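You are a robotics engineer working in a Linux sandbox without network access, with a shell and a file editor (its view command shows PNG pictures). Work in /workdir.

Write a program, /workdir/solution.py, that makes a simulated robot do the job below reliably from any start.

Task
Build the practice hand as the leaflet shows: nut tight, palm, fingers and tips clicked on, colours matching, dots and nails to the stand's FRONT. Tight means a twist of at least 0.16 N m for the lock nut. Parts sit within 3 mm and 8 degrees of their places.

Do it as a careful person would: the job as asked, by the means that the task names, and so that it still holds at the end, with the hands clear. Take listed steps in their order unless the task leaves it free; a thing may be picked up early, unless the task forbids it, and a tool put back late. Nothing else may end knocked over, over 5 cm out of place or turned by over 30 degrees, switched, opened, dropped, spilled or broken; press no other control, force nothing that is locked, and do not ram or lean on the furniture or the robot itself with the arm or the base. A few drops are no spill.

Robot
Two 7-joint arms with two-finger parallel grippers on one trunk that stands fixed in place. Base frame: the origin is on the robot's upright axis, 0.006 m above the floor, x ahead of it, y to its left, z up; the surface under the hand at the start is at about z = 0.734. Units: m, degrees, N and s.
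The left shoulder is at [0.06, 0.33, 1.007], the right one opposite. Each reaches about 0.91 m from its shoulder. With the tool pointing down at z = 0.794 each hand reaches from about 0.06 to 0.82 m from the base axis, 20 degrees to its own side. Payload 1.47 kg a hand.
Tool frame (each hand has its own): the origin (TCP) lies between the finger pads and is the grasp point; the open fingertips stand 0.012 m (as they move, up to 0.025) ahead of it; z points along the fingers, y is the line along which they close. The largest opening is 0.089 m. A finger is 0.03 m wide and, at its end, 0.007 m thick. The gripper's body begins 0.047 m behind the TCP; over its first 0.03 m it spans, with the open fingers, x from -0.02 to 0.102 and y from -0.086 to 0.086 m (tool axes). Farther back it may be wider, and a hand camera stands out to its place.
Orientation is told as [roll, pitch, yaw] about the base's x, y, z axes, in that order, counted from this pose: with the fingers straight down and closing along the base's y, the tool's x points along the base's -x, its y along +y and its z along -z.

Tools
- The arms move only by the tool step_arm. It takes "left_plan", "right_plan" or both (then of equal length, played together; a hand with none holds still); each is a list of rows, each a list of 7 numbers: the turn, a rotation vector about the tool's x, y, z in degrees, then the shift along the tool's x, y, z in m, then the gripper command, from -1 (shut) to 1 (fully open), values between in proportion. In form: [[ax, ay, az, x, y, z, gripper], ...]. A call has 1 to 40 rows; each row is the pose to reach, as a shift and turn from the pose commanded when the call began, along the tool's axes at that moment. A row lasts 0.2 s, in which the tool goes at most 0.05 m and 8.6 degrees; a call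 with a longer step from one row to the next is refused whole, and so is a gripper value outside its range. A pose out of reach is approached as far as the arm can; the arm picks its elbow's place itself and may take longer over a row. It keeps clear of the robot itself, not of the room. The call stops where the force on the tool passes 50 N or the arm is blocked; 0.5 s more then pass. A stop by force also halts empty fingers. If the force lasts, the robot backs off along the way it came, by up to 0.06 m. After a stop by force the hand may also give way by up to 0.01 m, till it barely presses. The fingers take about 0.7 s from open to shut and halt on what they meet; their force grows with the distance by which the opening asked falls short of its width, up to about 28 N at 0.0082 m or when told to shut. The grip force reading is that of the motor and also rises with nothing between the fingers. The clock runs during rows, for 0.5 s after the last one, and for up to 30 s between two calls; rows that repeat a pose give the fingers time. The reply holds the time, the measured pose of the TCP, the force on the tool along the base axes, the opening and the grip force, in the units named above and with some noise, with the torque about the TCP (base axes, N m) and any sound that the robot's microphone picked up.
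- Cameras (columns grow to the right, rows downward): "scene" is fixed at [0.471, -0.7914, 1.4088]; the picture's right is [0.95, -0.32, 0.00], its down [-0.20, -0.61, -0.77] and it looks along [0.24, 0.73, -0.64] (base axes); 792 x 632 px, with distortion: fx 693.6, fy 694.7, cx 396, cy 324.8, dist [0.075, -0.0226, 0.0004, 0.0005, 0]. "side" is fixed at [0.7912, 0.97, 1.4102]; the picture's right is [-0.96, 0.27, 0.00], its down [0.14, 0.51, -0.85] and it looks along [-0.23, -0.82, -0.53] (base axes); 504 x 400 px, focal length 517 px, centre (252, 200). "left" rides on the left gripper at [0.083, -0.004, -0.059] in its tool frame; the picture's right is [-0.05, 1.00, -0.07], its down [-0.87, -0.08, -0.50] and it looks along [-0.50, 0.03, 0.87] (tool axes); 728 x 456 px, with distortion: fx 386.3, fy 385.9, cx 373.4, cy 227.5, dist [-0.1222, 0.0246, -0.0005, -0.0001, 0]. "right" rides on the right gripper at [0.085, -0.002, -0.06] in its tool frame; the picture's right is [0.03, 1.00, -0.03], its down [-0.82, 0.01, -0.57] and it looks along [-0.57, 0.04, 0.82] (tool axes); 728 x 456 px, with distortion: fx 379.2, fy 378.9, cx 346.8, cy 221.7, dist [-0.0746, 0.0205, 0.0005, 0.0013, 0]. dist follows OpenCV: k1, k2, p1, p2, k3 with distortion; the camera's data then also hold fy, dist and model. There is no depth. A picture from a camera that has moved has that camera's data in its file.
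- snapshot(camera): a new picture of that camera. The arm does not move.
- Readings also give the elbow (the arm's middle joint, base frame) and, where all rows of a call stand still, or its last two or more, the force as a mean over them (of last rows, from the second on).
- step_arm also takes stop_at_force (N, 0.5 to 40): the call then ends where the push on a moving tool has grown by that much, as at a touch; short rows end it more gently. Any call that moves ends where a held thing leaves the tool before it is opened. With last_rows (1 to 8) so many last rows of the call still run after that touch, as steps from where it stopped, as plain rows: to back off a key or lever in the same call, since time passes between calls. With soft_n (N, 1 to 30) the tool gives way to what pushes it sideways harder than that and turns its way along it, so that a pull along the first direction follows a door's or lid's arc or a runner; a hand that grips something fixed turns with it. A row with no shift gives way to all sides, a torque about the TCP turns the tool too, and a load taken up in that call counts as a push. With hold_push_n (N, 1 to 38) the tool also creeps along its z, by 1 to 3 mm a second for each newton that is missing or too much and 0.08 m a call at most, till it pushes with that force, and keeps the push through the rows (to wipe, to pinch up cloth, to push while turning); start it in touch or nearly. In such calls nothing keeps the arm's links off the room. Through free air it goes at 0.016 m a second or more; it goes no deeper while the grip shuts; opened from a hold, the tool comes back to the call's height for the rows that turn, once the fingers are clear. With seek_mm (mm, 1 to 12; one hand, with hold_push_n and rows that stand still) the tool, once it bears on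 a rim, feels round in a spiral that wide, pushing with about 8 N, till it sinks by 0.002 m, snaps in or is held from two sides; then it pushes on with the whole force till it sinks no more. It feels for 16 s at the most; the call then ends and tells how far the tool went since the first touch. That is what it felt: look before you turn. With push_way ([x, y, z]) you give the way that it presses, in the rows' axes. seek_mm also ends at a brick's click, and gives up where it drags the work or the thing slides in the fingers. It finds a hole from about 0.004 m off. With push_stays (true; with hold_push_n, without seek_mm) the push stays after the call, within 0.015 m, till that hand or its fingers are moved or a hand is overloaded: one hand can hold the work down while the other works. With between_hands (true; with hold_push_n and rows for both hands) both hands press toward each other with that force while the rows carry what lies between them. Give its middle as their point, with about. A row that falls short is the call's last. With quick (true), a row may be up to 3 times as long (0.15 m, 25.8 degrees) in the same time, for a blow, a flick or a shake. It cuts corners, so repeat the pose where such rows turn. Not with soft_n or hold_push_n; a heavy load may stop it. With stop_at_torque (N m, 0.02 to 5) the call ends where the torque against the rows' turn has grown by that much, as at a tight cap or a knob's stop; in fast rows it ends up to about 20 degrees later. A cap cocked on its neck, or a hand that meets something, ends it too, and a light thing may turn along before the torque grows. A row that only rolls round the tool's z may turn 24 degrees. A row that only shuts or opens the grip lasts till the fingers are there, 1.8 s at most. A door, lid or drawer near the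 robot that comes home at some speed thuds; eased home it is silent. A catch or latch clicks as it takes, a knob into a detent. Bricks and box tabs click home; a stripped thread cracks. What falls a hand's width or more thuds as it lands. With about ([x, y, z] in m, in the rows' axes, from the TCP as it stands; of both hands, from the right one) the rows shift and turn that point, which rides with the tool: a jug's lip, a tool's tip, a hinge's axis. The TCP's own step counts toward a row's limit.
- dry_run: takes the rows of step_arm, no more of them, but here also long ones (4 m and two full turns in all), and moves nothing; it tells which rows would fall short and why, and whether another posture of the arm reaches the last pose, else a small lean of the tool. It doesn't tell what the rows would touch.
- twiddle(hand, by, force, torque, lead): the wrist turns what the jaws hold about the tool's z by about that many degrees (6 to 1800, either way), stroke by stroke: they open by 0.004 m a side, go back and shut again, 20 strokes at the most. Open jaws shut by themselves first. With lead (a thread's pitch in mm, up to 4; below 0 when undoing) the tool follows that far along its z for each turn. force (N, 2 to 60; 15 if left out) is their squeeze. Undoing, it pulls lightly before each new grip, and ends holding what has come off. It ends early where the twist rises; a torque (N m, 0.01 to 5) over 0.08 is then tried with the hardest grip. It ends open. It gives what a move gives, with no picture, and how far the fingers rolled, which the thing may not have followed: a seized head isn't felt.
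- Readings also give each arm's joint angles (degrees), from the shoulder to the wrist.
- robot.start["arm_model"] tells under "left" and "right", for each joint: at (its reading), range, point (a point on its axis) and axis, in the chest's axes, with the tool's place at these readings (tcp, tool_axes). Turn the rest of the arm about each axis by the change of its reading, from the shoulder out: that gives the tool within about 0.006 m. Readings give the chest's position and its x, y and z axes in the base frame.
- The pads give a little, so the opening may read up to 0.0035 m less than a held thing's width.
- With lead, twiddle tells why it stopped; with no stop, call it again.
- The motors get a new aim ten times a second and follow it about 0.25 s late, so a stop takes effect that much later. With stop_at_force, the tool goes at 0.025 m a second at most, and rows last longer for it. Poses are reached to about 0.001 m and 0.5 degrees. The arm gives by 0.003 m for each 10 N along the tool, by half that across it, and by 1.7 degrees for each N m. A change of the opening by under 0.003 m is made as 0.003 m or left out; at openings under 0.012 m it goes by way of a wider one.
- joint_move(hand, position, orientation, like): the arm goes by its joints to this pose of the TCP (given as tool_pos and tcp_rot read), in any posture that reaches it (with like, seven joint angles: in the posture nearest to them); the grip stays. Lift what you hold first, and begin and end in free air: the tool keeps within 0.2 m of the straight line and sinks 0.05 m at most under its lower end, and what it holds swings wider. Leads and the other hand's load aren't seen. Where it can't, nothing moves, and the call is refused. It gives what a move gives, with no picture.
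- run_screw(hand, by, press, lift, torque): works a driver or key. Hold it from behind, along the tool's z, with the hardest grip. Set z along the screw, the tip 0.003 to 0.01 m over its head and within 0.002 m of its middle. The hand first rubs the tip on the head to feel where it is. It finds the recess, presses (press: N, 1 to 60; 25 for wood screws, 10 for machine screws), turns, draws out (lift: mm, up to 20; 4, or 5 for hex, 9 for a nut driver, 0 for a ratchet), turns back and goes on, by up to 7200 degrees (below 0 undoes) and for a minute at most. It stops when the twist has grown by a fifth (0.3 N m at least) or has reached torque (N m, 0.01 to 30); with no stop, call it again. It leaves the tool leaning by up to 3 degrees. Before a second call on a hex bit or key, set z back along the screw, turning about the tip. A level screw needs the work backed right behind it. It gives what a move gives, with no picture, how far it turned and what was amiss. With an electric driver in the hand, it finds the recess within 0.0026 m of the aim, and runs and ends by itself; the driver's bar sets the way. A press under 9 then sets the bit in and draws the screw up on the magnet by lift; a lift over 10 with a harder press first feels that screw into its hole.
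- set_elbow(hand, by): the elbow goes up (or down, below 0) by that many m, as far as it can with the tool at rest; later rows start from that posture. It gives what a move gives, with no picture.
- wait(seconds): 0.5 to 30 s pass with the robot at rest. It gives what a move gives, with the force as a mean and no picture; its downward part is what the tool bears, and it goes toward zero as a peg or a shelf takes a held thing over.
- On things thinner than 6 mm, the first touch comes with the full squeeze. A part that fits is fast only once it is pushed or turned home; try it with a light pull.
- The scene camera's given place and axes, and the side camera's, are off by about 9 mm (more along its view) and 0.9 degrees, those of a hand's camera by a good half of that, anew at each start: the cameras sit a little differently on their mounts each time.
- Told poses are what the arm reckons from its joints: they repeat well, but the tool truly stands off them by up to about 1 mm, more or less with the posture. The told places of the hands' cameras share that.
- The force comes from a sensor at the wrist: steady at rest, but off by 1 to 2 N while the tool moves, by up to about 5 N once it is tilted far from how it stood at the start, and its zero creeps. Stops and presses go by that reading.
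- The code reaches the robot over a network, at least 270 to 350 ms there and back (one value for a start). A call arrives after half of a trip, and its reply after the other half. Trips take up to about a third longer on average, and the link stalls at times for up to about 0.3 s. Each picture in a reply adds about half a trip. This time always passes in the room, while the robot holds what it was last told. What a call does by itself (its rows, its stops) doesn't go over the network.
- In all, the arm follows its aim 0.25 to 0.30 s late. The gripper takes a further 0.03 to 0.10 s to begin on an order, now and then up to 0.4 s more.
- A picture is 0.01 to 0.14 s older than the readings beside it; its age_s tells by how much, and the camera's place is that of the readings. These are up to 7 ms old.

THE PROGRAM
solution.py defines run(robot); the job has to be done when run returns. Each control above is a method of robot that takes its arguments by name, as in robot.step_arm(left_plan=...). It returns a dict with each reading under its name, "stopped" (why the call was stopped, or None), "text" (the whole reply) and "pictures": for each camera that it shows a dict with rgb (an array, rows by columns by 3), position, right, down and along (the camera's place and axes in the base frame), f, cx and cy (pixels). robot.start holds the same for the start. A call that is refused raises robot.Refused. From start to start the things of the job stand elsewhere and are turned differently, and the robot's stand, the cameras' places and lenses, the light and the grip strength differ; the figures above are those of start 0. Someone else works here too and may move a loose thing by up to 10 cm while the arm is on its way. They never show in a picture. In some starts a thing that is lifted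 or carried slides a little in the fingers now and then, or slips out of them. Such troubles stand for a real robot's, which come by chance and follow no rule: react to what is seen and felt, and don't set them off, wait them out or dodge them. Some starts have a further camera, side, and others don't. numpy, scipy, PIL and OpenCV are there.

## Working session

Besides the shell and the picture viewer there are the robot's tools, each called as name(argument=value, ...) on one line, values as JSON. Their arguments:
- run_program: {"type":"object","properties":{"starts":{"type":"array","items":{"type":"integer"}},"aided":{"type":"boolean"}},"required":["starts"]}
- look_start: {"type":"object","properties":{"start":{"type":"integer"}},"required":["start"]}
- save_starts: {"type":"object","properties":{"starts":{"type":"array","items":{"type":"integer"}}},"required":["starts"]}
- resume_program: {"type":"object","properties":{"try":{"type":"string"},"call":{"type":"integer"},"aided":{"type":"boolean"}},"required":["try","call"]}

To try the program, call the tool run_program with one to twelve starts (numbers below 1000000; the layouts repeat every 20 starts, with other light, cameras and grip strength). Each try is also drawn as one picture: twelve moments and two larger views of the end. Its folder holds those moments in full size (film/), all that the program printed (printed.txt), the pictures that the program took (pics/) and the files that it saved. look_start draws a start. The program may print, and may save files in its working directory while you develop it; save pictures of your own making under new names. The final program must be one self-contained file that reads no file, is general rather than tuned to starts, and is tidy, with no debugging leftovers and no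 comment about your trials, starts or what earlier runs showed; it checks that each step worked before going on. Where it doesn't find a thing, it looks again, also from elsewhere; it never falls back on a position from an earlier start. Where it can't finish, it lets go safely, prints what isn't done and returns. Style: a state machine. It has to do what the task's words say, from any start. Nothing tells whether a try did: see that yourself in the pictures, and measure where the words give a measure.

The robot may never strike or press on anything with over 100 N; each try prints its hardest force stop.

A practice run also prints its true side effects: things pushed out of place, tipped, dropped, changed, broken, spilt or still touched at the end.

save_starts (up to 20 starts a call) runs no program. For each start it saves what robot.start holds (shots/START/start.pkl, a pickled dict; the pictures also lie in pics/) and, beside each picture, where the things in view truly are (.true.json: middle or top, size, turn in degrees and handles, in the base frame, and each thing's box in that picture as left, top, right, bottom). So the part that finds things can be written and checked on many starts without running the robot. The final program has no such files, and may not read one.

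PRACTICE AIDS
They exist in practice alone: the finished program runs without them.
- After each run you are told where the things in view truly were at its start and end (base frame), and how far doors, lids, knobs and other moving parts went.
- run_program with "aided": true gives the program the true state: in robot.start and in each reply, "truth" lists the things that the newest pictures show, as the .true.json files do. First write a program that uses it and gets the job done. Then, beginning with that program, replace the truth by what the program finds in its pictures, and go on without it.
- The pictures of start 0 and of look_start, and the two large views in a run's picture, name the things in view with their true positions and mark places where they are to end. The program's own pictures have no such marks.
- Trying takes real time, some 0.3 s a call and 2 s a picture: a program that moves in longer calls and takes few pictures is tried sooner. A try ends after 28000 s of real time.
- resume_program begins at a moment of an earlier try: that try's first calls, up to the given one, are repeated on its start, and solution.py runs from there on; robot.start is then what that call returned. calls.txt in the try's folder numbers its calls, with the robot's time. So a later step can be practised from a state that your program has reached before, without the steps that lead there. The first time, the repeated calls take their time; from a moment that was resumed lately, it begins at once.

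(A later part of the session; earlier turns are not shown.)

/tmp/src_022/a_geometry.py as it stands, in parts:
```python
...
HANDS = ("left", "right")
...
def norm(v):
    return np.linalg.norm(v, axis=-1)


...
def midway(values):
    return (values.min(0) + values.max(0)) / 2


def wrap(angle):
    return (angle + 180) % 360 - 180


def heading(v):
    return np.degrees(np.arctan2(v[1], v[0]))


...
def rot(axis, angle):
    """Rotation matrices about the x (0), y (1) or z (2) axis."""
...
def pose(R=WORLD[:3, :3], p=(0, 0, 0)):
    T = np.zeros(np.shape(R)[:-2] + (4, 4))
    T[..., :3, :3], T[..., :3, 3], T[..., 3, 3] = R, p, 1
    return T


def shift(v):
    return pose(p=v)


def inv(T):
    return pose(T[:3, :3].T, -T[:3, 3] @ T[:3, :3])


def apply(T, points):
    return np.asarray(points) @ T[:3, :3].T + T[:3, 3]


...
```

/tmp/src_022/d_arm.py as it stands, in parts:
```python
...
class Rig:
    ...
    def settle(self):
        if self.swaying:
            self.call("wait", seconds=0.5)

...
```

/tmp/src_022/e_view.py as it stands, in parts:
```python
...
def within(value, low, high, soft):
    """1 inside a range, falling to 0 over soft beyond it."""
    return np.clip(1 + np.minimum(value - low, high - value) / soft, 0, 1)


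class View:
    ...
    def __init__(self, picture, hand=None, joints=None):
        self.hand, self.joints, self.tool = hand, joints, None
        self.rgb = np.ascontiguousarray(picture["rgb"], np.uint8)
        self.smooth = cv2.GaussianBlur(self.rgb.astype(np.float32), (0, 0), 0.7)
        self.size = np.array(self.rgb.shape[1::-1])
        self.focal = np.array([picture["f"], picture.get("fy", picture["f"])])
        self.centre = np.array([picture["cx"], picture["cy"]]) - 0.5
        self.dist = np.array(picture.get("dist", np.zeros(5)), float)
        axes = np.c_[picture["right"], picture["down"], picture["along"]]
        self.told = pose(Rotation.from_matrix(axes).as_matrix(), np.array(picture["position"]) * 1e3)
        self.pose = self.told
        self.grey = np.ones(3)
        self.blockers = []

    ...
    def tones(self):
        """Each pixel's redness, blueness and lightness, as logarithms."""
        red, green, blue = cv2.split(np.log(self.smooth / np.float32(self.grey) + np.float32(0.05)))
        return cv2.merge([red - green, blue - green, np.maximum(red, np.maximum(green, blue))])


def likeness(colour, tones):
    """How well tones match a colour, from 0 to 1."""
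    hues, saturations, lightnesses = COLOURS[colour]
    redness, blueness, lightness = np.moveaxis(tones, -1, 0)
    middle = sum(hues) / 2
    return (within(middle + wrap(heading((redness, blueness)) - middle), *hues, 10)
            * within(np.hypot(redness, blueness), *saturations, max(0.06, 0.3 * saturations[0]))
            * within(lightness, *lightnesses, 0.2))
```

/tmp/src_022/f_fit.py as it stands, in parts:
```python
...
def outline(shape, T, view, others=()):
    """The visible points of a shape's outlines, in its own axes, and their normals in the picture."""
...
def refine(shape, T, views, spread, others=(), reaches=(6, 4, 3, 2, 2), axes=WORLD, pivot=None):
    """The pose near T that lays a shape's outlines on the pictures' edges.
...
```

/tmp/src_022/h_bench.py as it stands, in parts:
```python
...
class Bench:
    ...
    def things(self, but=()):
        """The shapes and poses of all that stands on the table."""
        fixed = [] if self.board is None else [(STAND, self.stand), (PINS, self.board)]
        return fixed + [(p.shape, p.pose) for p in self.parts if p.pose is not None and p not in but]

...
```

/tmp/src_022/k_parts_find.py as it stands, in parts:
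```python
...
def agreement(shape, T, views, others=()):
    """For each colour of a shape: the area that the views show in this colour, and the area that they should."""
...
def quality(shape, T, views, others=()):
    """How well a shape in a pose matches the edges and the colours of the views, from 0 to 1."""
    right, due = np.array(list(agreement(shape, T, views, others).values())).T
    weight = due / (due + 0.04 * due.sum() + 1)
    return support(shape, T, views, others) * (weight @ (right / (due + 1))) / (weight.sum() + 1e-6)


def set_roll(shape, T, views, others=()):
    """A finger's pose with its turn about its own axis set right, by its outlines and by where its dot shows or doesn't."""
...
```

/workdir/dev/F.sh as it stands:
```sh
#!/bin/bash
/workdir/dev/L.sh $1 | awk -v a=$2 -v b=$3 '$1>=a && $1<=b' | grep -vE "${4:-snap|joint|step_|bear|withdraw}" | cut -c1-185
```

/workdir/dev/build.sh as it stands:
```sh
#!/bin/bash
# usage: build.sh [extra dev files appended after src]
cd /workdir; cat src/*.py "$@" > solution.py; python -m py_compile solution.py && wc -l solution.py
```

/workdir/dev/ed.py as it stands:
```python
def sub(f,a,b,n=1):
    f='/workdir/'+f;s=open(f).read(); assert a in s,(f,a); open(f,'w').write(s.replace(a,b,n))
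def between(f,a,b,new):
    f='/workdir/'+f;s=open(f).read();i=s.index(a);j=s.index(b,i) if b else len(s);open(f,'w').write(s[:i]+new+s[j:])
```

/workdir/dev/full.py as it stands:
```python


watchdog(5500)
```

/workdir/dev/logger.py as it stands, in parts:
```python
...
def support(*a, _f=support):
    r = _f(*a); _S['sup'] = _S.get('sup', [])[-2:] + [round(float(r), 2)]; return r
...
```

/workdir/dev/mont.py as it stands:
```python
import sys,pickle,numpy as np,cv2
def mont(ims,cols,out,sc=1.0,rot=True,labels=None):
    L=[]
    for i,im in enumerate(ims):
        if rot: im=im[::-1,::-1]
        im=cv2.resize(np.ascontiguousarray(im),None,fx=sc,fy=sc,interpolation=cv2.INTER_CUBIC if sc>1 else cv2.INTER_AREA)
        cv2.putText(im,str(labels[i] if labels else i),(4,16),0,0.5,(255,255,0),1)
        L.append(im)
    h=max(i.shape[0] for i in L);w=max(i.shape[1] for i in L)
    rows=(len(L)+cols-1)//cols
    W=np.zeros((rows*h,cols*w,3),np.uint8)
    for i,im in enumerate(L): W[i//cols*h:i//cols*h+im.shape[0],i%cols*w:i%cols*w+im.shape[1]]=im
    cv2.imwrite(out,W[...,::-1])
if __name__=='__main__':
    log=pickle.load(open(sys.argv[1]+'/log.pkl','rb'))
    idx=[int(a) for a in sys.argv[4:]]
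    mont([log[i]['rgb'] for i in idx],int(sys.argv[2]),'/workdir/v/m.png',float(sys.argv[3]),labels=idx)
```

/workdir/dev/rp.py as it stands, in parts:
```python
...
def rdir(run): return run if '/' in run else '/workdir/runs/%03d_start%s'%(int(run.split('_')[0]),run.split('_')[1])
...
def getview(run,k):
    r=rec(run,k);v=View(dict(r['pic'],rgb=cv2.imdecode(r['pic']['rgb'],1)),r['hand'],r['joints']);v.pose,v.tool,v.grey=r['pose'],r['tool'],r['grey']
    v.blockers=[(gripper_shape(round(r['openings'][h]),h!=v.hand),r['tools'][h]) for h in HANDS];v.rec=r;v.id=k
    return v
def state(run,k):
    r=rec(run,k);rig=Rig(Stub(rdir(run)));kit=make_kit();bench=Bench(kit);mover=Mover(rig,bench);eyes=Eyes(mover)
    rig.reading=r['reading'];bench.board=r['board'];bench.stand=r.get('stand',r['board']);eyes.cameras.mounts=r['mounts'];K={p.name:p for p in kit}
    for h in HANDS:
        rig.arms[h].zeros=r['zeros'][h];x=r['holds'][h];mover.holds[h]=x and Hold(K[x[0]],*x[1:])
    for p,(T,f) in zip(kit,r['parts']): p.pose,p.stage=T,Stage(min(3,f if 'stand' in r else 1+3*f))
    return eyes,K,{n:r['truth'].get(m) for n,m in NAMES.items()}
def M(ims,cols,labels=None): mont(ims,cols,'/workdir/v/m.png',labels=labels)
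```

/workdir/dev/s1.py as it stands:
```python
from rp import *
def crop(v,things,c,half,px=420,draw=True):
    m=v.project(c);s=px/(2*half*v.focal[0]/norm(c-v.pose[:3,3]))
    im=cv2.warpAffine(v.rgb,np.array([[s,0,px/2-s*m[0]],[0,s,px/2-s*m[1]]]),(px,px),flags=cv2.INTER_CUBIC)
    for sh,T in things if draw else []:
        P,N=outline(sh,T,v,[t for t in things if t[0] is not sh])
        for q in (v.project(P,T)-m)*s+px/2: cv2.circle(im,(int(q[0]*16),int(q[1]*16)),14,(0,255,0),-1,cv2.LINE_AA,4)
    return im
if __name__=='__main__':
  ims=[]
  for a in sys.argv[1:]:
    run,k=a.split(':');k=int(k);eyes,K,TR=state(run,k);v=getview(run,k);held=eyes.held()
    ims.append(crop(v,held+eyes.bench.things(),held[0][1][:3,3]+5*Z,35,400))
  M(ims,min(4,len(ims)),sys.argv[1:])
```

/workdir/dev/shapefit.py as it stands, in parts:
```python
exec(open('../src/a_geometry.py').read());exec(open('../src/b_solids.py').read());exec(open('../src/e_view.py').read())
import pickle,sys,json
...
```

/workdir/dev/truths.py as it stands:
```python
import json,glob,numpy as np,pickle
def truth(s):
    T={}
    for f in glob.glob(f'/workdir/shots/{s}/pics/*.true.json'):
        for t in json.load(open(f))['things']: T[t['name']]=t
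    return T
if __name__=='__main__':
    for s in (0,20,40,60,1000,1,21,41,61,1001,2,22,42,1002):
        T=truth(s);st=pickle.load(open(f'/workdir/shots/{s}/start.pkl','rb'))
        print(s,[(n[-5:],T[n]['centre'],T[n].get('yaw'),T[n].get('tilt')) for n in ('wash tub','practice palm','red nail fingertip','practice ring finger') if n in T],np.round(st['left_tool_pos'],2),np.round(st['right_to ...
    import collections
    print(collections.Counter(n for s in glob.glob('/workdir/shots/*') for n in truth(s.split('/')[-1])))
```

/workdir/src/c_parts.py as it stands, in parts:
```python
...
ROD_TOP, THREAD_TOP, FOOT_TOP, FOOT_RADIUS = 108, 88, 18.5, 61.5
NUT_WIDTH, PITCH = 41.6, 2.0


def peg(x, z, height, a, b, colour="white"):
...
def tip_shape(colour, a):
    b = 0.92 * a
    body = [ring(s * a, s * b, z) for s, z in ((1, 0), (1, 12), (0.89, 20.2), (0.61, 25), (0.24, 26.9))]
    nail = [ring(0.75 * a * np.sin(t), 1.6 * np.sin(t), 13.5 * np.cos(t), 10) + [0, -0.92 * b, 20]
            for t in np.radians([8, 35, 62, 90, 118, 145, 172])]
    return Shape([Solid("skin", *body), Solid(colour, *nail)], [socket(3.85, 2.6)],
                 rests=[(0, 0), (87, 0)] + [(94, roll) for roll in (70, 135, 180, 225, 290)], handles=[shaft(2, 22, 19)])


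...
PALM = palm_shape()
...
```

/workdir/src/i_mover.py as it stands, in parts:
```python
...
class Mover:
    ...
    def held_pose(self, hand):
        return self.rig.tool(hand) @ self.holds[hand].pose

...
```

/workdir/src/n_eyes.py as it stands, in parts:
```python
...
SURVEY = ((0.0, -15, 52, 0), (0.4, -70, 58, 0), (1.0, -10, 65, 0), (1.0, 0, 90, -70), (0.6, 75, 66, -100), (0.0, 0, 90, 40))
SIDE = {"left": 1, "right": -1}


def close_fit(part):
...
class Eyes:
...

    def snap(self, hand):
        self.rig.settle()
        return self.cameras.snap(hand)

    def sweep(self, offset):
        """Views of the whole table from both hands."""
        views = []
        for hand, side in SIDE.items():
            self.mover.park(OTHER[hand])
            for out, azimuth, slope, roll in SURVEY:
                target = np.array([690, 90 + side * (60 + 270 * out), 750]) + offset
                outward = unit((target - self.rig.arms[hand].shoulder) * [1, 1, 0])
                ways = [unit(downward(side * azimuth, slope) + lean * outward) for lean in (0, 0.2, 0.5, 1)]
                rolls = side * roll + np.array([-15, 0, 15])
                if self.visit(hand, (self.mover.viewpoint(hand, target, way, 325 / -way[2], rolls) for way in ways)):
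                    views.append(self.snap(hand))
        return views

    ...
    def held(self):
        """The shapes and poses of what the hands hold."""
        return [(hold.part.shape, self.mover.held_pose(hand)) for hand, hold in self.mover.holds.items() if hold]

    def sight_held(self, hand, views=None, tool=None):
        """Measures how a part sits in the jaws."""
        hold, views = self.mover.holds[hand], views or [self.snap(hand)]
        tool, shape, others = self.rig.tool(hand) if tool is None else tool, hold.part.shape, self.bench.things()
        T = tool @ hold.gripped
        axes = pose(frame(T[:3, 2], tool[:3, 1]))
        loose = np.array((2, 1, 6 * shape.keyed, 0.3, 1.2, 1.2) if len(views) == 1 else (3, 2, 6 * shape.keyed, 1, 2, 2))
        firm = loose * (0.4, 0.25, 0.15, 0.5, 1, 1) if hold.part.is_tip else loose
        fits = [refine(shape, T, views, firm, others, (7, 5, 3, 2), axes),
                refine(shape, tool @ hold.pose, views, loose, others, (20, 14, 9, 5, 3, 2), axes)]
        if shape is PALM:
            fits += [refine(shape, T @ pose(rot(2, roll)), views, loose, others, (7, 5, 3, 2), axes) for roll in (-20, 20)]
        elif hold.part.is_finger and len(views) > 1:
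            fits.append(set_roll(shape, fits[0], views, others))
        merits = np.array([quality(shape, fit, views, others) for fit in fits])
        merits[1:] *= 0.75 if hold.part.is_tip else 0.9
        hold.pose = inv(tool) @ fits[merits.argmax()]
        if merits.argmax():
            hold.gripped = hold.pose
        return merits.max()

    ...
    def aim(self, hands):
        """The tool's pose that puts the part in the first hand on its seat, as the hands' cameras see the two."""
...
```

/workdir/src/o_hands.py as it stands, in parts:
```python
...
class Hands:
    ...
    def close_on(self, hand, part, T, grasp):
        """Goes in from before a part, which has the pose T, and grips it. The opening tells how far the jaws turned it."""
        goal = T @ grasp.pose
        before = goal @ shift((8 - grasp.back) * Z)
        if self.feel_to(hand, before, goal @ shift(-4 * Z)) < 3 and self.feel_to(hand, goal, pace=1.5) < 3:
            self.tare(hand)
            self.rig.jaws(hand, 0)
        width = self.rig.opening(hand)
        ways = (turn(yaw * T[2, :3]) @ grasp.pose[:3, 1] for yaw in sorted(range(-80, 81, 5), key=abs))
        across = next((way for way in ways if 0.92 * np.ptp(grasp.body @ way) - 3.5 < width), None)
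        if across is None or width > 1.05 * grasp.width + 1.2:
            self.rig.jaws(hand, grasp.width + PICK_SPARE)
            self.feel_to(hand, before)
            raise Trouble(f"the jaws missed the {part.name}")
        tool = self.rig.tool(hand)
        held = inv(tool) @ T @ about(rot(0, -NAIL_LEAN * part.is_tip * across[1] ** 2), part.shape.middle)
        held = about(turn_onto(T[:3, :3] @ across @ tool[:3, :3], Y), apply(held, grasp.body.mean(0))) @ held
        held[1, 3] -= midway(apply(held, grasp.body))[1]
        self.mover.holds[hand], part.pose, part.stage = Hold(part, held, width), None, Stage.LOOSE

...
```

```bash
cd /workdir/dev; ./F.sh 23_215 1164 1181 'snap|xx' | cut -c1-150; ./F.sh 23_219 360 363 xx; sed -n 1,95p ../src/k_parts_find.py; timeout 100 python s1.py 23_215:472 23_215:480 23_215:481 23_215:529 23_215:1181 23_215:1189 23_215:1190 23_219:364
```

```text
1164 inspect indexT [604.9 289.6 772.9] 0.4,-9.6 | err [-0.1 0.6 -0.1] T 0,-9.0
1164 plan indexT: left merit 0.86 th30 ph-180 w16.1 cost -1.8 to [679.2 158.3 984.] seats=True 
1164 pick indexT
 1165 t2096 step_ l [556.9 292.9 864.8] F [0.7 -0.6 0.1] Tz0.00 w27.6 
 1166 t2097 joint l [615.4 293.1 924.] F [1.3 -0.6 0.2] Tz0.00 w27.6 
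 1167 t2099 joint l [598.6 303.7 866.1] F [0.9 -0.4 0.5] Tz0.02 w27.6 
 1168 t2101 joint l [582.7 293.4 827.1] F [1.3 -0.6 0.6] Tz0.02 w27.6 
1170 confirm indexT q0.78 [605. 289.8 772.9] 0.5,-10.3 | err [-0. 0.8 -0.1] T 0,-9.0
 1171 t2105 step_ l [603.4 290.1 791.4] F [0.7 -0.6 0.2] Tz0.02 w27.6 {sf: 5.0} 
 1172 t2106 step_ l [605.5 289.4 788.2] F [0.9 -0.6 0.1] Tz0.02 w27.6 {sf: 5.0} 
 1173 t2108 step_ l [605.4 289.5 788.3] F [0.7 -0.5 0.1] Tz0.02 w16.1 
 1174 t2111 step_ l [605. 288.9 828.7] F [1. -0.6 0.2] Tz0.01 w16.1 {sf: 20} 
1175 sight_held q0.26 [604.6 289.1 813.6] 3.5,-10.4 | err [-0.4 -0.9 -0.4] T 7,-10.0 inhand [-16.3 0.2 27.3]
1175 put_on left
 1176 t2113 joint l [604.8 289.2 949.2] F [1. -0.8 0.6] Tz0.03 w15.6 
 1177 t2115 joint l [627.3 250.6 1065.4] F [1.4 -0.8 -0.7] Tz-0.03 w15.6 
 1178 t2116 joint l [663.3 176.3 1052.3] F [-0.3 -1.2 -0.7] Tz0.05 w15.6 
 1179 t2118 joint l [677.5 157.8 1050.5] F [0.1 -1.2 -1.4] Tz-0.03 w15.6 
1181 sight_held q0.12 [679. 159. 1036.5] 3.8,-98.9 | err [-0. -3. 7.5] T 16,-87.0 inhand [-15.1 0.1 26.5]
 360 t742 step_ r [676.9 -82.9 791.5] F [1. -1.5 -0.5] Tz0.21 w46.4 {sf: 5.0} 
 361 t743 step_ r [679.1 -81. 789.2] F [1. -1.7 -0.3] Tz0.23 w46.4 {sf: 5.0} 
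 362 t745 step_ r [679. -81.2 789.3] F [0.7 -1.6 -0.2] Tz0.22 w27.3 
 363 t748 step_ r [678.4 -82. 828.9] F [0.5 -1.7 -0.5] Tz0.19 w27.3 {sf: 20} 
# ---------------------------------------------------------------- finding the parts

WORK_X, WORK_Y = (-440, 510), (-185, 215)
GOOD_FIT = 0.3
LARGEST_NAIL = 3500  # pixels
STRESS = {"skin": 1, "brass": 1, "black": 1, "white": 1.5, "hole": 1.5}


def balance(views, board):
    """The board's grey as one camera sees it."""
    places = apply(board, grid(range(-370, 371, 10), range(-115, 136, 10)))
    return np.median(np.vstack([np.multiply(colours[shown], view.grey) for view in views
                                for colours, shown in [colours_at(view, places)]]), 0)


def plainness(view, board):
    """How much each pixel looks like the bare board or table that lies behind it, from 0 to 1."""
    around = np.r_[box(range(-400, 480, 8), (-160, -150, 170, 185), (-8,)), box((410, 440, 470), range(-150, 180, 8), (-8,))]
    colours, shown = colours_at(view, apply(board, around))
    red, green, blue = np.log(np.median(colours[shown], 0) + 0.05) if shown.sum() > 8 else np.zeros(3)
    on_board = np.zeros(view.rgb.shape[:2], np.uint8)
    pixels = view.project(grid(np.linspace(*BOARD_X, 40), np.linspace(*BOARD_Y, 15)), board)
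    for cell in np.stack([pixels[:-1, :-1], pixels[1:, :-1], pixels[1:, 1:], pixels[:-1, 1:]], 2).reshape(-1, 4, 2):
        if view.inside(cell, -150).all():
            cv2.fillConvexPoly(on_board, cell.astype(np.int32), 1)
    table = (within(norm(view.tones[..., :2] - [red - green, blue - green]), 0, 0.04, 0.08)
             * within(view.tones[..., 2] - red, -9, 0.1, 0.25))
    grey = within(norm(view.tones[..., :2]), 0, 0.04, 0.05) * within(view.tones[..., 2], -0.2, 0.15, 0.15)
    return np.where(cv2.erode(on_board, None), grey, np.maximum(table, grey))


def spot_pixels(shape, colour, poses, view):
    """Where a shape's spots of one colour show in a view for each pose, and the area that each shows."""
    points, normals, seen = shape.spots[colour]
    R, p = poses[:, :3, :3], poses[:, None, :3, 3]
    eye = unit(((view.pose[:3, 3] - p) @ R)[:, 0] - shape.middle)
    areas = np.maximum(eye @ normals.T - 0.15 * norm(normals), 0) * seen[(eye @ BEARINGS.T).argmax(1)]
    return view.project(points @ R.transpose(0, 2, 1) + p), areas


def agreement(shape, T, views, others=()):
    """For each colour of a shape: the area that the views show in this colour, and the area that they should."""
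    tally = {colour: np.zeros(2) for colour in shape.spots}
    for view, colour in itertools.product(views, shape.spots):
        (pixels,), (areas,) = spot_pixels(shape, colour, T[None], view)
        shown = view.shows(apply(T, shape.spots[colour][0]), others)
        u, v = pixels[shown].round().astype(int).T
        areas = areas[shown] * (view.focal[0] / norm(T[:3, 3] - view.pose[:3, 3])) ** 2
        tally[colour] += areas @ likeness(colour, view.tones[v, u]), areas.sum()
    return tally


def quality(shape, T, views, others=()):
    """How well a shape in a pose matches the edges and the colours of the views, from 0 to 1."""
    right, due = np.array(list(agreement(shape, T, views, others).values())).T
    weight = due / (due + 0.04 * due.sum() + 1)
    return support(shape, T, views, others) * (weight @ (right / (due + 1))) / (weight.sum() + 1e-6)


def set_roll(shape, T, views, others=()):
    """A finger's pose with its turn about its own axis set right, by its outlines and by where its dot shows or doesn't."""
    def merit(T):
        seen, due = agreement(shape, T, views, others)[shape.marks[0].colour]
        return support(shape, T, views, others) + 0.25 * (2 * seen - due) / (due + 15)
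    return max((refine(shape, T @ pose(rot(2, roll)), views, (1, 1, 12, 1, 1, 1), others, (4, 3, 2, 2), T)
                for roll in range(0, 360, 20)), key=merit)


def views_of(views, point, most=5):
    """The nearest of the views that show a point."""
    shown = [view for view in views if view.shows(point[None], margin=3)[0] and view.inside(view.project(point), 12)]
    return sorted(shown, key=lambda view: norm(view.pose[:3, 3] - point))[:most]


class Finder:
    """Looks for parts that rest on the board or the table, in a set of views."""

    def __init__(self, bench, views, least=GOOD_FIT):
        self.bench, self.views, self.least = bench, views, least
        self.things, self.maps = [], {}
        self.plain = {view: plainness(view, bench.board).astype(np.float16) for view in views}

    def evidence(self, view, colour):
        """What each pixel says for (up to 1) or against (down to -1) something new of a colour."""
        if (view, colour) not in self.maps:
            like, plain = likeness(colour, view.tones), self.plain[view].astype(np.float32)
            if colour not in STRESS:
                patches = ndimage.label(like > 0.2)[0]
                like *= np.bincount(patches.ravel())[patches] < LARGEST_NAIL
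            evidence = like * (1 - 0.95 * plain) - (1 - like) * (0.4 + 0.4 * plain)
            evidence[view.covered(self.things, 1) > 0] = -0.05
            evidence[~view.free] = evidence[[0, -1]] = evidence[:, [0, -1]] = 0
            self.maps[view, colour] = evidence.astype(np.float16)
        return self.maps[view, colour]
```

View /workdir/v/m.png

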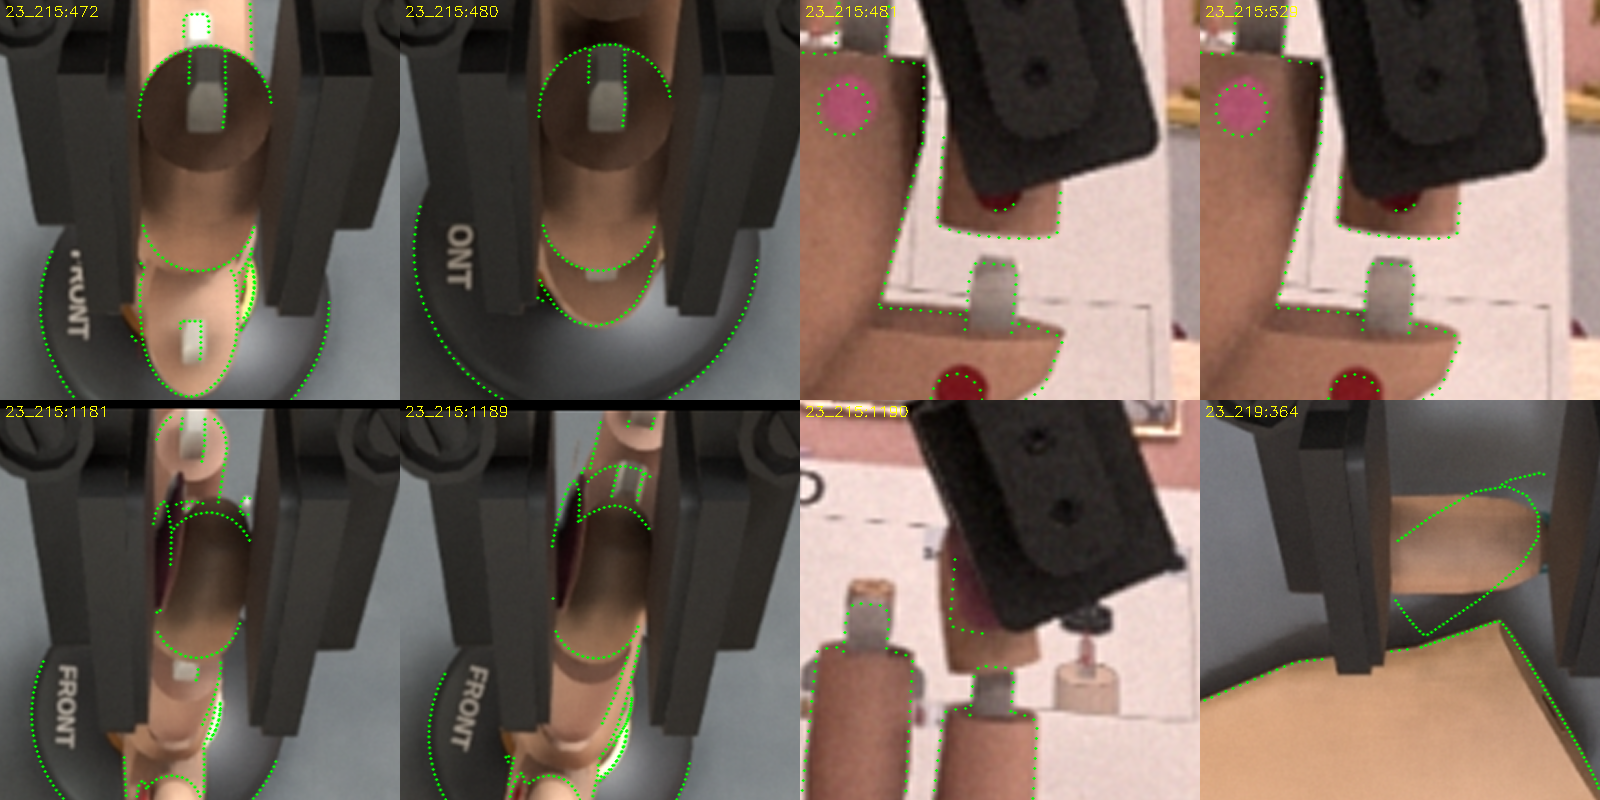

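```bash
cd /workdir/dev; cat > h3.py <<'E'
from s1 import *
import re
# replay all sightings of held parts, chained per grip
rows=[]
for run in sys.argv[1:]:
    L=open(rdir(run)+'/log.txt').read().split('\n');snaps=[];chain={};bad=[]
    for i,l in enumerate(L):
        if l.startswith('  ') and 'snap' in l: snaps.append(int(l.split()[0]))
        if l.startswith('pick'): chain={}
        if not l.startswith('sight_held'): continue
        isaim=L[i+1].startswith('aim');n=int(L[i+1].split()[2]) if isaim else 2 if 'snap' in L[i-2] else 1
        ks=snaps[-n:];eyes,K,TR=state(run,ks[-1]);V={v.hand:v for v in [getview(run,k) for k in ks]};eyes.cameras.snap=V.get
        h=[h for h in HANDS if eyes.mover.holds[h]][0];hold=eyes.mover.holds[h]
        if h in chain: hold.pose,hold.gripped=chain[h]
        try:
            if isaim: eyes.aim(list(V))
            else: eyes.sight_held(h,[eyes.snap(x) for x in V])
        except Trouble as e: bad.append((ks[-1],str(e)))
        chain[h]=hold.pose,hold.gripped;T=eyes.mover.held_pose(h);t=TR[hold.part.name]
        e=norm(apply(T,hold.part.shape.middle)-np.array(t['centre'])*1e3);y=abs(wrap(heading(T[:3,0])-t['yaw'])) if hold.part.shape.keyed and t['tilt']<20 else 0
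        rows.append((e,y))
        if e>2.6 or y>7: bad.append(f"{ks[-1]} {hold.part.name} n{n} {e:.1f}/{y:.0f}")
    print(run,*bad,sep=' | ',flush=True)
print(len(rows),np.percentile(rows,[50,90,97],axis=0).T)
E
time (timeout 560 python h3.py 23_215 23_219 22_107 22_101 > a.txt & timeout 560 python h3.py 23_206 23_208 22_116 22_118 > b.txt; wait); cat a.txt b.txt
```

```text
23_215 | 481 thumb finger n2 1.1/177 | 490 thumb finger n1 1.0/179 | 529 thumb finger n2 0.7/179 | 537 thumb finger n1 0.2/180 | 579 thumb finger n2 0.8/180 | 588 thumb finger n1 0.8/178 | 627 thumb finger n2 1.0/180 | 636 thumb finger n1 0.2/179 | 979 little finger n1 3.7/0 | 1181 index tip n1 8.0/12 | 1190 index tip n2 9.6/11 | 1201 index tip n1 8.9/12
23_219 | 369 ring tip n1 2.7/0 | 483 thumb finger n1 0.8/14
22_107 | 1048 thumb tip n2 3.2/2 | 1051 thumb tip n2 3.1/1 | 1058 thumb tip n2 3.5/2 | 1095 thumb tip n2 3.4/2 | 1547 ring tip n1 0.9/13 | 1551 ring tip n1 0.8/13 | 1559 ring tip n2 2.6/4
22_101
331 [[ 1.01  1.87  2.41]
 [ 0.5   2.84 12.81]]
23_206
23_208
22_116 | 1166 ring tip n1 2.9/0 | 1253 ring tip n2 1.0/7 | 1256 ring tip n2 0.5/7
22_118
299 [[0.89 1.54 1.9 ]
 [0.56 2.64 5.74]]
real	3m17.065s
user	6m10.598s
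sys	0m1.694s
```

```bash
cd /workdir/dev; python - <<'E'
from ed import *
V='src/e_view.py'
sub(V,'''def likeness(colour, tones):
    """How well tones match a colour, from 0 to 1."""''','''def likeness(colour, tones, shade=0.0):
    """How well tones match a colour, which may be darker by shade, from 0 to 1."""''')
sub(V,'''within(lightness, *lightnesses, 0.2))''','''within(lightness, lightnesses[0] - shade, lightnesses[1], 0.2))''')
sub(V,'''        self.grey = np.ones(3)
''','''        self.grey, self.shade = np.ones(3), 0.0
''')
sub('src/k_parts_find.py','likeness(colour, view.tones[v, u])','likeness(colour, view.tones[v, u], view.shade)')
N='src/n_eyes.py'
sub(N,'''    def snap(self, hand):
        self.rig.settle()
        return self.cameras.snap(hand)
''','''    def snap(self, hand, shade=GRIPPER_SHADE):
        self.rig.settle()
        view = self.cameras.snap(hand)
        view.shade = shade
        return view
''')
sub(N,'views.append(self.snap(hand))','views.append(self.snap(hand, shade=0))',2)
sub(N,'''SIDE = {"left": 1, "right": -1}
''','''SIDE = {"left": 1, "right": -1}
GRIPPER_SHADE = 0.9  # how much darker things may look under a gripper, as a logarithm
''')
sub(N,'''                refine(shape, tool @ hold.pose, views, loose, others, (20, 14, 9, 5, 3, 2), axes)]
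''','''                refine(shape, tool @ hold.pose, views, loose, others, (20, 14, 9, 5, 3, 2), axes),
                refine(shape, shift(-7 * Z) @ T, views, 1.5 * loose, others, (10, 7, 5, 3, 2), axes)]
''')
sub('src/o_hands.py','''        across = next((way for way in ways if 0.92 * np.ptp(grasp.body @ way) - 3.5 < width), None)''',
'''        firm = grasp.body[grasp.body[:, 2] <= TIP_LENGTH] if part.is_tip else grasp.body
        across = next((way for way in ways if 0.92 * np.ptp(firm @ way) - 3.5 < width), None)''')
sub('src/o_hands.py','''apply(held, grasp.body.mean(0))) @ held
        held[1, 3] -= midway(apply(held, grasp.body))[1]''','''apply(held, firm.mean(0))) @ held
        held[1, 3] -= midway(apply(held, firm))[1]''')
sub('src/c_parts.py','(0.24, 26.9))]','(0.24, TIP_LENGTH))]')
sub('src/c_parts.py','''NUT_WIDTH, PITCH = 41.6, 2.0
''','''NUT_WIDTH, PITCH = 41.6, 2.0
TIP_LENGTH = 26.9  # without the nail's free end, which gives way
''')
E
time (timeout 560 python h3.py 23_215 23_219 22_107 22_101 > a.txt & timeout 560 python h3.py 23_206 23_208 22_116 22_118 > b.txt; wait); cat a.txt b.txt
```

```text
23_215 | 1090 thumb tip n2 10.5/1 | 1181 index tip n1 7.6/1
23_219 | 364 ring tip n1 4.0/0 | 369 ring tip n1 3.6/0 | 483 thumb finger n1 0.8/14
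22_107 | 1547 ring tip n1 0.9/13 | 1551 ring tip n1 0.8/13 | 1559 ring tip n2 2.3/13 | 1562 ring tip n2 2.3/13
22_101
331 [[0.98 1.77 2.12]
 [0.45 2.05 4.9 ]]
23_206 | 1052 middle tip n1 6.9/2 | 1061 middle tip n1 7.9/3 | 1069 middle tip n2 5.5/3
23_208
22_116 | 1166 ring tip n1 2.9/0 | 1253 ring tip n2 1.0/7 | 1256 ring tip n2 0.5/7
22_118
299 [[0.9  1.57 1.95]
 [0.43 2.82 5.74]]
real	3m27.103s
user	6m34.030s
sys	0m1.858s
```

```bash
cd /workdir/dev; cat > h4.py <<'E'
from s1 import *
import data
ims=[]
def q(shape,T,views,others=(),_f=data.quality):
    r=_f(shape,T,views,others);Q.append((r,T,views));return r
data.quality=q
for a in sys.argv[1:]:
    run,ks=a.split(':');ks=list(map(int,ks.split(',')));eyes,K,TR=state(run,ks[-1]);V={v.hand:v for v in [getview(run,k) for k in ks]};eyes.cameras.snap=V.get
    h=[h for h in HANDS if eyes.mover.holds[h]][0];hold=eyes.mover.holds[h];Q=[];sh=hold.part.shape;c=np.array(TR[hold.part.name]['centre'])*1e3
    eyes.aim(list(V)) if len(ks)>1 else eyes.sight_held(h)
    print(a)
    for r,T,views in Q: print(f'  q{r:.2f} sup {support(sh,T,views,eyes.bench.things()):.2f}',[len(outline(sh,T,v,eyes.bench.things())[0]) for v in views],(apply(T,sh.middle)-c).round(1),{k:v.round().tolist() for k,v in agreement(sh,T,views,eyes.bench.things()).items()})
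    for v in views:
        for j in (0,2): ims.append(crop(v,[(sh,Q[j][1])],c,28,330))
M(ims,4)
E
timeout 200 python h4.py 23_215:1089,1090 23_206:1052 23_215:1181
```

```text
23_215:1089,1090
  q0.00 sup 0.00 [0, 0] [-0.1  0.2 -1.6] {'skin': [0.0, 0.0], 'red': [0.0, 0.0], 'hole': [0.0, 0.0]}
  q0.00 sup 0.00 [0, 0] [-0.1  0.2 -1.6] {'skin': [0.0, 0.0], 'red': [0.0, 0.0], 'hole': [0.0, 0.0]}
  q0.20 sup 0.47 [0, 16] [-0.6  2.7 -9.8] {'skin': [103.0, 240.0], 'red': [0.0, 0.0], 'hole': [0.0, 0.0]}
23_206:1052
  q0.42 sup 0.63 [70] [ 0.3  0.1 -0.4] {'skin': [888.0, 888.0], 'purple': [32.0, 125.0], 'hole': [0.0, 0.0]}
  q0.54 sup 0.59 [73] [ 0.6 -0.2 -0.1] {'skin': [903.0, 912.0], 'purple': [68.0, 83.0], 'hole': [0.0, 0.0]}
  q0.61 sup 0.67 [67] [ 1.   0.2 -6.8] {'skin': [820.0, 820.0], 'purple': [49.0, 62.0], 'hole': [0.0, 0.0]}
23_215:1181
  q0.25 sup 0.35 [59] [-0.5 -4.2  5.6] {'skin': [1054.0, 1055.0], 'pink': [21.0, 87.0], 'hole': [0.0, 0.0]}
  q0.34 sup 0.53 [59] [-0.  -3.   7.5] {'skin': [1237.0, 1239.0], 'pink': [11.0, 95.0], 'hole': [0.0, 0.0]}
  q0.28 sup 0.38 [52] [-0.4 -3.  -0.8] {'skin': [961.0, 963.0], 'pink': [18.0, 58.0], 'hole': [0.0, 0.0]}
```

View /workdir/v/m.png

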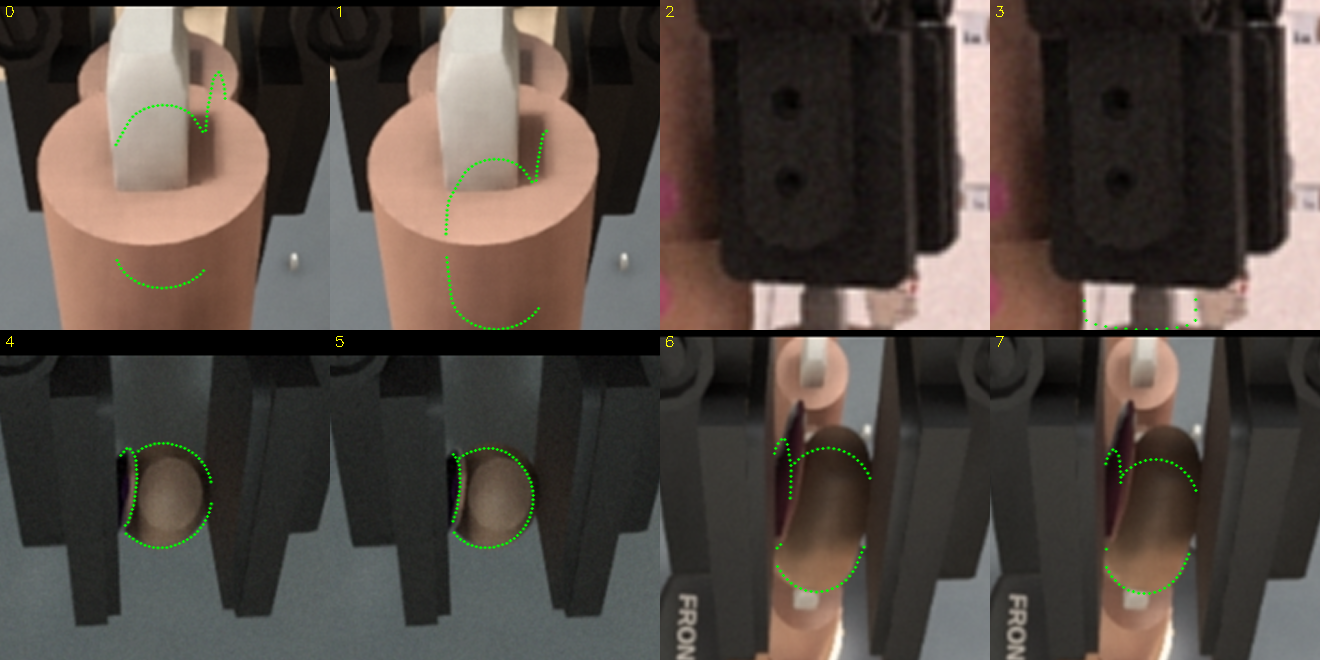

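```bash
cd /workdir/dev; python - <<'E'
from ed import *
N='src/n_eyes.py'
between(N,'''                refine(shape, tool @ hold.pose, views, loose, others, (20, 14, 9, 5, 3, 2), axes),''','''        hold.pose = inv(tool) @ fits''','''                refine(shape, tool @ hold.pose, views, loose, others, (20, 14, 9, 5, 3, 2), axes)]
        if len(views) > 1:
            fits.append(refine(shape, shift(-7 * Z) @ T, views, 1.5 * loose, others, (10, 7, 5, 3, 2), axes))
        if shape is PALM:
            fits += [refine(shape, T @ pose(rot(2, roll)), views, loose, others, (7, 5, 3, 2), axes) for roll in (-20, 20)]
        elif hold.part.is_finger and len(views) > 1:
            fits.append(set_roll(shape, fits[0], views, others))
        merits = np.array([quality(shape, fit, views, others) for fit in fits])
        merits[0] = max(merits[0] / (0.75 if hold.part.is_tip else 0.9), 0.25)
''')
E
time (timeout 560 python h3.py 23_215 23_219 22_107 22_101 > a.txt & timeout 560 python h3.py 23_206 23_208 22_116 22_118 > b.txt; wait); cat a.txt b.txt; ./F.sh 23_206 1195 1216 'snap|bear' | grep -E "plan|REF|joint|!!"; ./F.sh 23_215 890 908 'snap|joint'
```

```text
23_215 | 1181 index tip n1 7.6/1
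23_219 | 369 ring tip n1 2.9/0 | 483 thumb finger n1 0.8/14
22_107 | 1547 ring tip n1 0.9/13 | 1551 ring tip n1 0.8/13 | 1559 ring tip n2 2.3/13 | 1562 ring tip n2 2.3/13
22_101
331 [[0.98 1.73 2.08]
 [0.44 2.05 4.9 ]]
23_206
23_208
22_116 | 1166 ring tip n1 2.9/0 | 1253 ring tip n2 1.0/7 | 1256 ring tip n2 0.5/7
22_118
299 [[0.89 1.54 1.9 ]
 [0.43 2.64 5.74]]
 1195 t2222 joint r [580.7 -226.4 839.4] F [0. 0.7 -0.7] Tz-0.05 w23.2 
1197 plan littleT: right merit 0.90 th95 ph0 w14.5 cost 6.0 to [614.6 140.3 742.7] seats=False 
 1199 t2229 joint r [614.2 -240.3 824.1] F [0.2 1. -0.5] Tz-0.06 w26.0 
 1200 t2231 joint r [629. -237.4 808.6] F [-0.2 0.9 -0.6] Tz-0.02 w26.0 
 1201 t2233 joint r [629.7 -217.3 799.5] F [0.1 0.7 -0.4] Tz0.00 w26.0 
 1209 t2245 joint r [668.9 -110.3 877.7] F [0.2 0.9 -0.2] Tz-0.04 w14.4 
 1210 t2246 joint r [643.7 -13.4 830.4] F [0.2 0.4 -0.8] Tz-0.02 w14.4 
 1211 t2248 joint r [605.5 30.3 854.2] F [0.1 0.8 -0.8] Tz-0.08 w14.4 
 1212 t2250 joint r [625.8 74.8 837.1] F [0.4 0.7 -1.1] Tz-0.08 w14.4 
1212 1213 REFUSED joint_move was refused: it found no way there; nothing moved ([84.0, 66.0, -43.0, 103.0, 56.0, -27.0, 20.0], [90.0, 89.0, -49.0, 90.0, 63.0, -38.0, 15.0])
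1212 !! set_down [littleT] n1213: joint_move was refused: it found no way there; nothing moved
 1216 t2264 joint r [658.1 -155.4 904.] F [0.2 0.4 -0.8] Tz-0.05 w14.4 
897 inspect littleF [706. 389.8 763.9] 89.6,146.3 | err [-0. -0.2 -0.1] T 90,146.0
897 plan littleF: left merit 0.85 th80 ph90 w16.0 cost 2.4 to [568. 248.9 755.8] seats=False 
897 pick littleF
 898 t1636 step_ l [656.9 389.1 858.6] F [1. -0.4 0.2] Tz0.02 w28.3 
902 confirm littleF q0.48 [705.9 390.1 763.9] 89.5,146.3 | err [-0.1 0.1 -0.1] T 90,146.0
 903 t1643 step_ l [706.5 392.8 789.5] F [-0.1 -0.7 -0.1] Tz0.00 w28.3 {sf: 5.0} 
 904 t1645 step_ l [705.9 392.3 785.8] F [-0.2 -0.4 -0.2] Tz-0.01 w28.3 {sf: 5.0} 
 905 t1646 step_ l [705.9 392.7 785.7] F [0. -0.8 -0.2] Tz-0.01 w16.3 
 906 t1648 step_ l [705.9 392.4 820.] F [-0.1 -0.7 -0.2] Tz0.00 w0.0 {sf: 20} {stopped: row 7: the held thing left the tool}
 907 t1649 step_ l [705.9 392.4 820.] F [0. -0.7 -0.1] Tz-0.01 w16.1 
907 !! pick [littleF] n907: the littleF slipped out of the jaws
907 withdraw left
 908 t1653 step_ l [705.5 392.5 885.8] F [0.2 -0.4 -0.2] Tz-0.02 w16.1 {sf: 10} 
908 withdraw right
real	3m19.288s
user	6m21.815s
sys	0m1.425s
```

```bash
cd /workdir/runs; for d in 023_* 022_start101 022_start106 022_start118; do echo $d $(date -r $d/start.pkl +%T) $(date -r $d/log.txt +%T); done; df -h /workdir | tail -1; du -sh /workdir/runs; free -g | head -2
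```

```text
023_start206 00:15:28 01:15:35
023_start208 00:15:27 01:10:27
023_start215 00:15:28 01:19:37
023_start219 00:15:28 01:11:45
022_start101 22:08:02 23:12:09
022_start106 22:08:01 00:02:18
022_start118 22:07:03 23:12:12
/dev/vda        252G  7.2G   74G   9% /
5.5G	/workdir/runs
               total        used        free      shared  buff/cache   available
Mem:               3           0           3           0           0           3
```

```bash
cd /workdir/dev; printf '\n\nwatchdog(7000)\n' > full.py; ./build.sh dev/logger.py dev/full.py; cp -r ../src /tmp/src_024
```

```text
2651 solution.py
```

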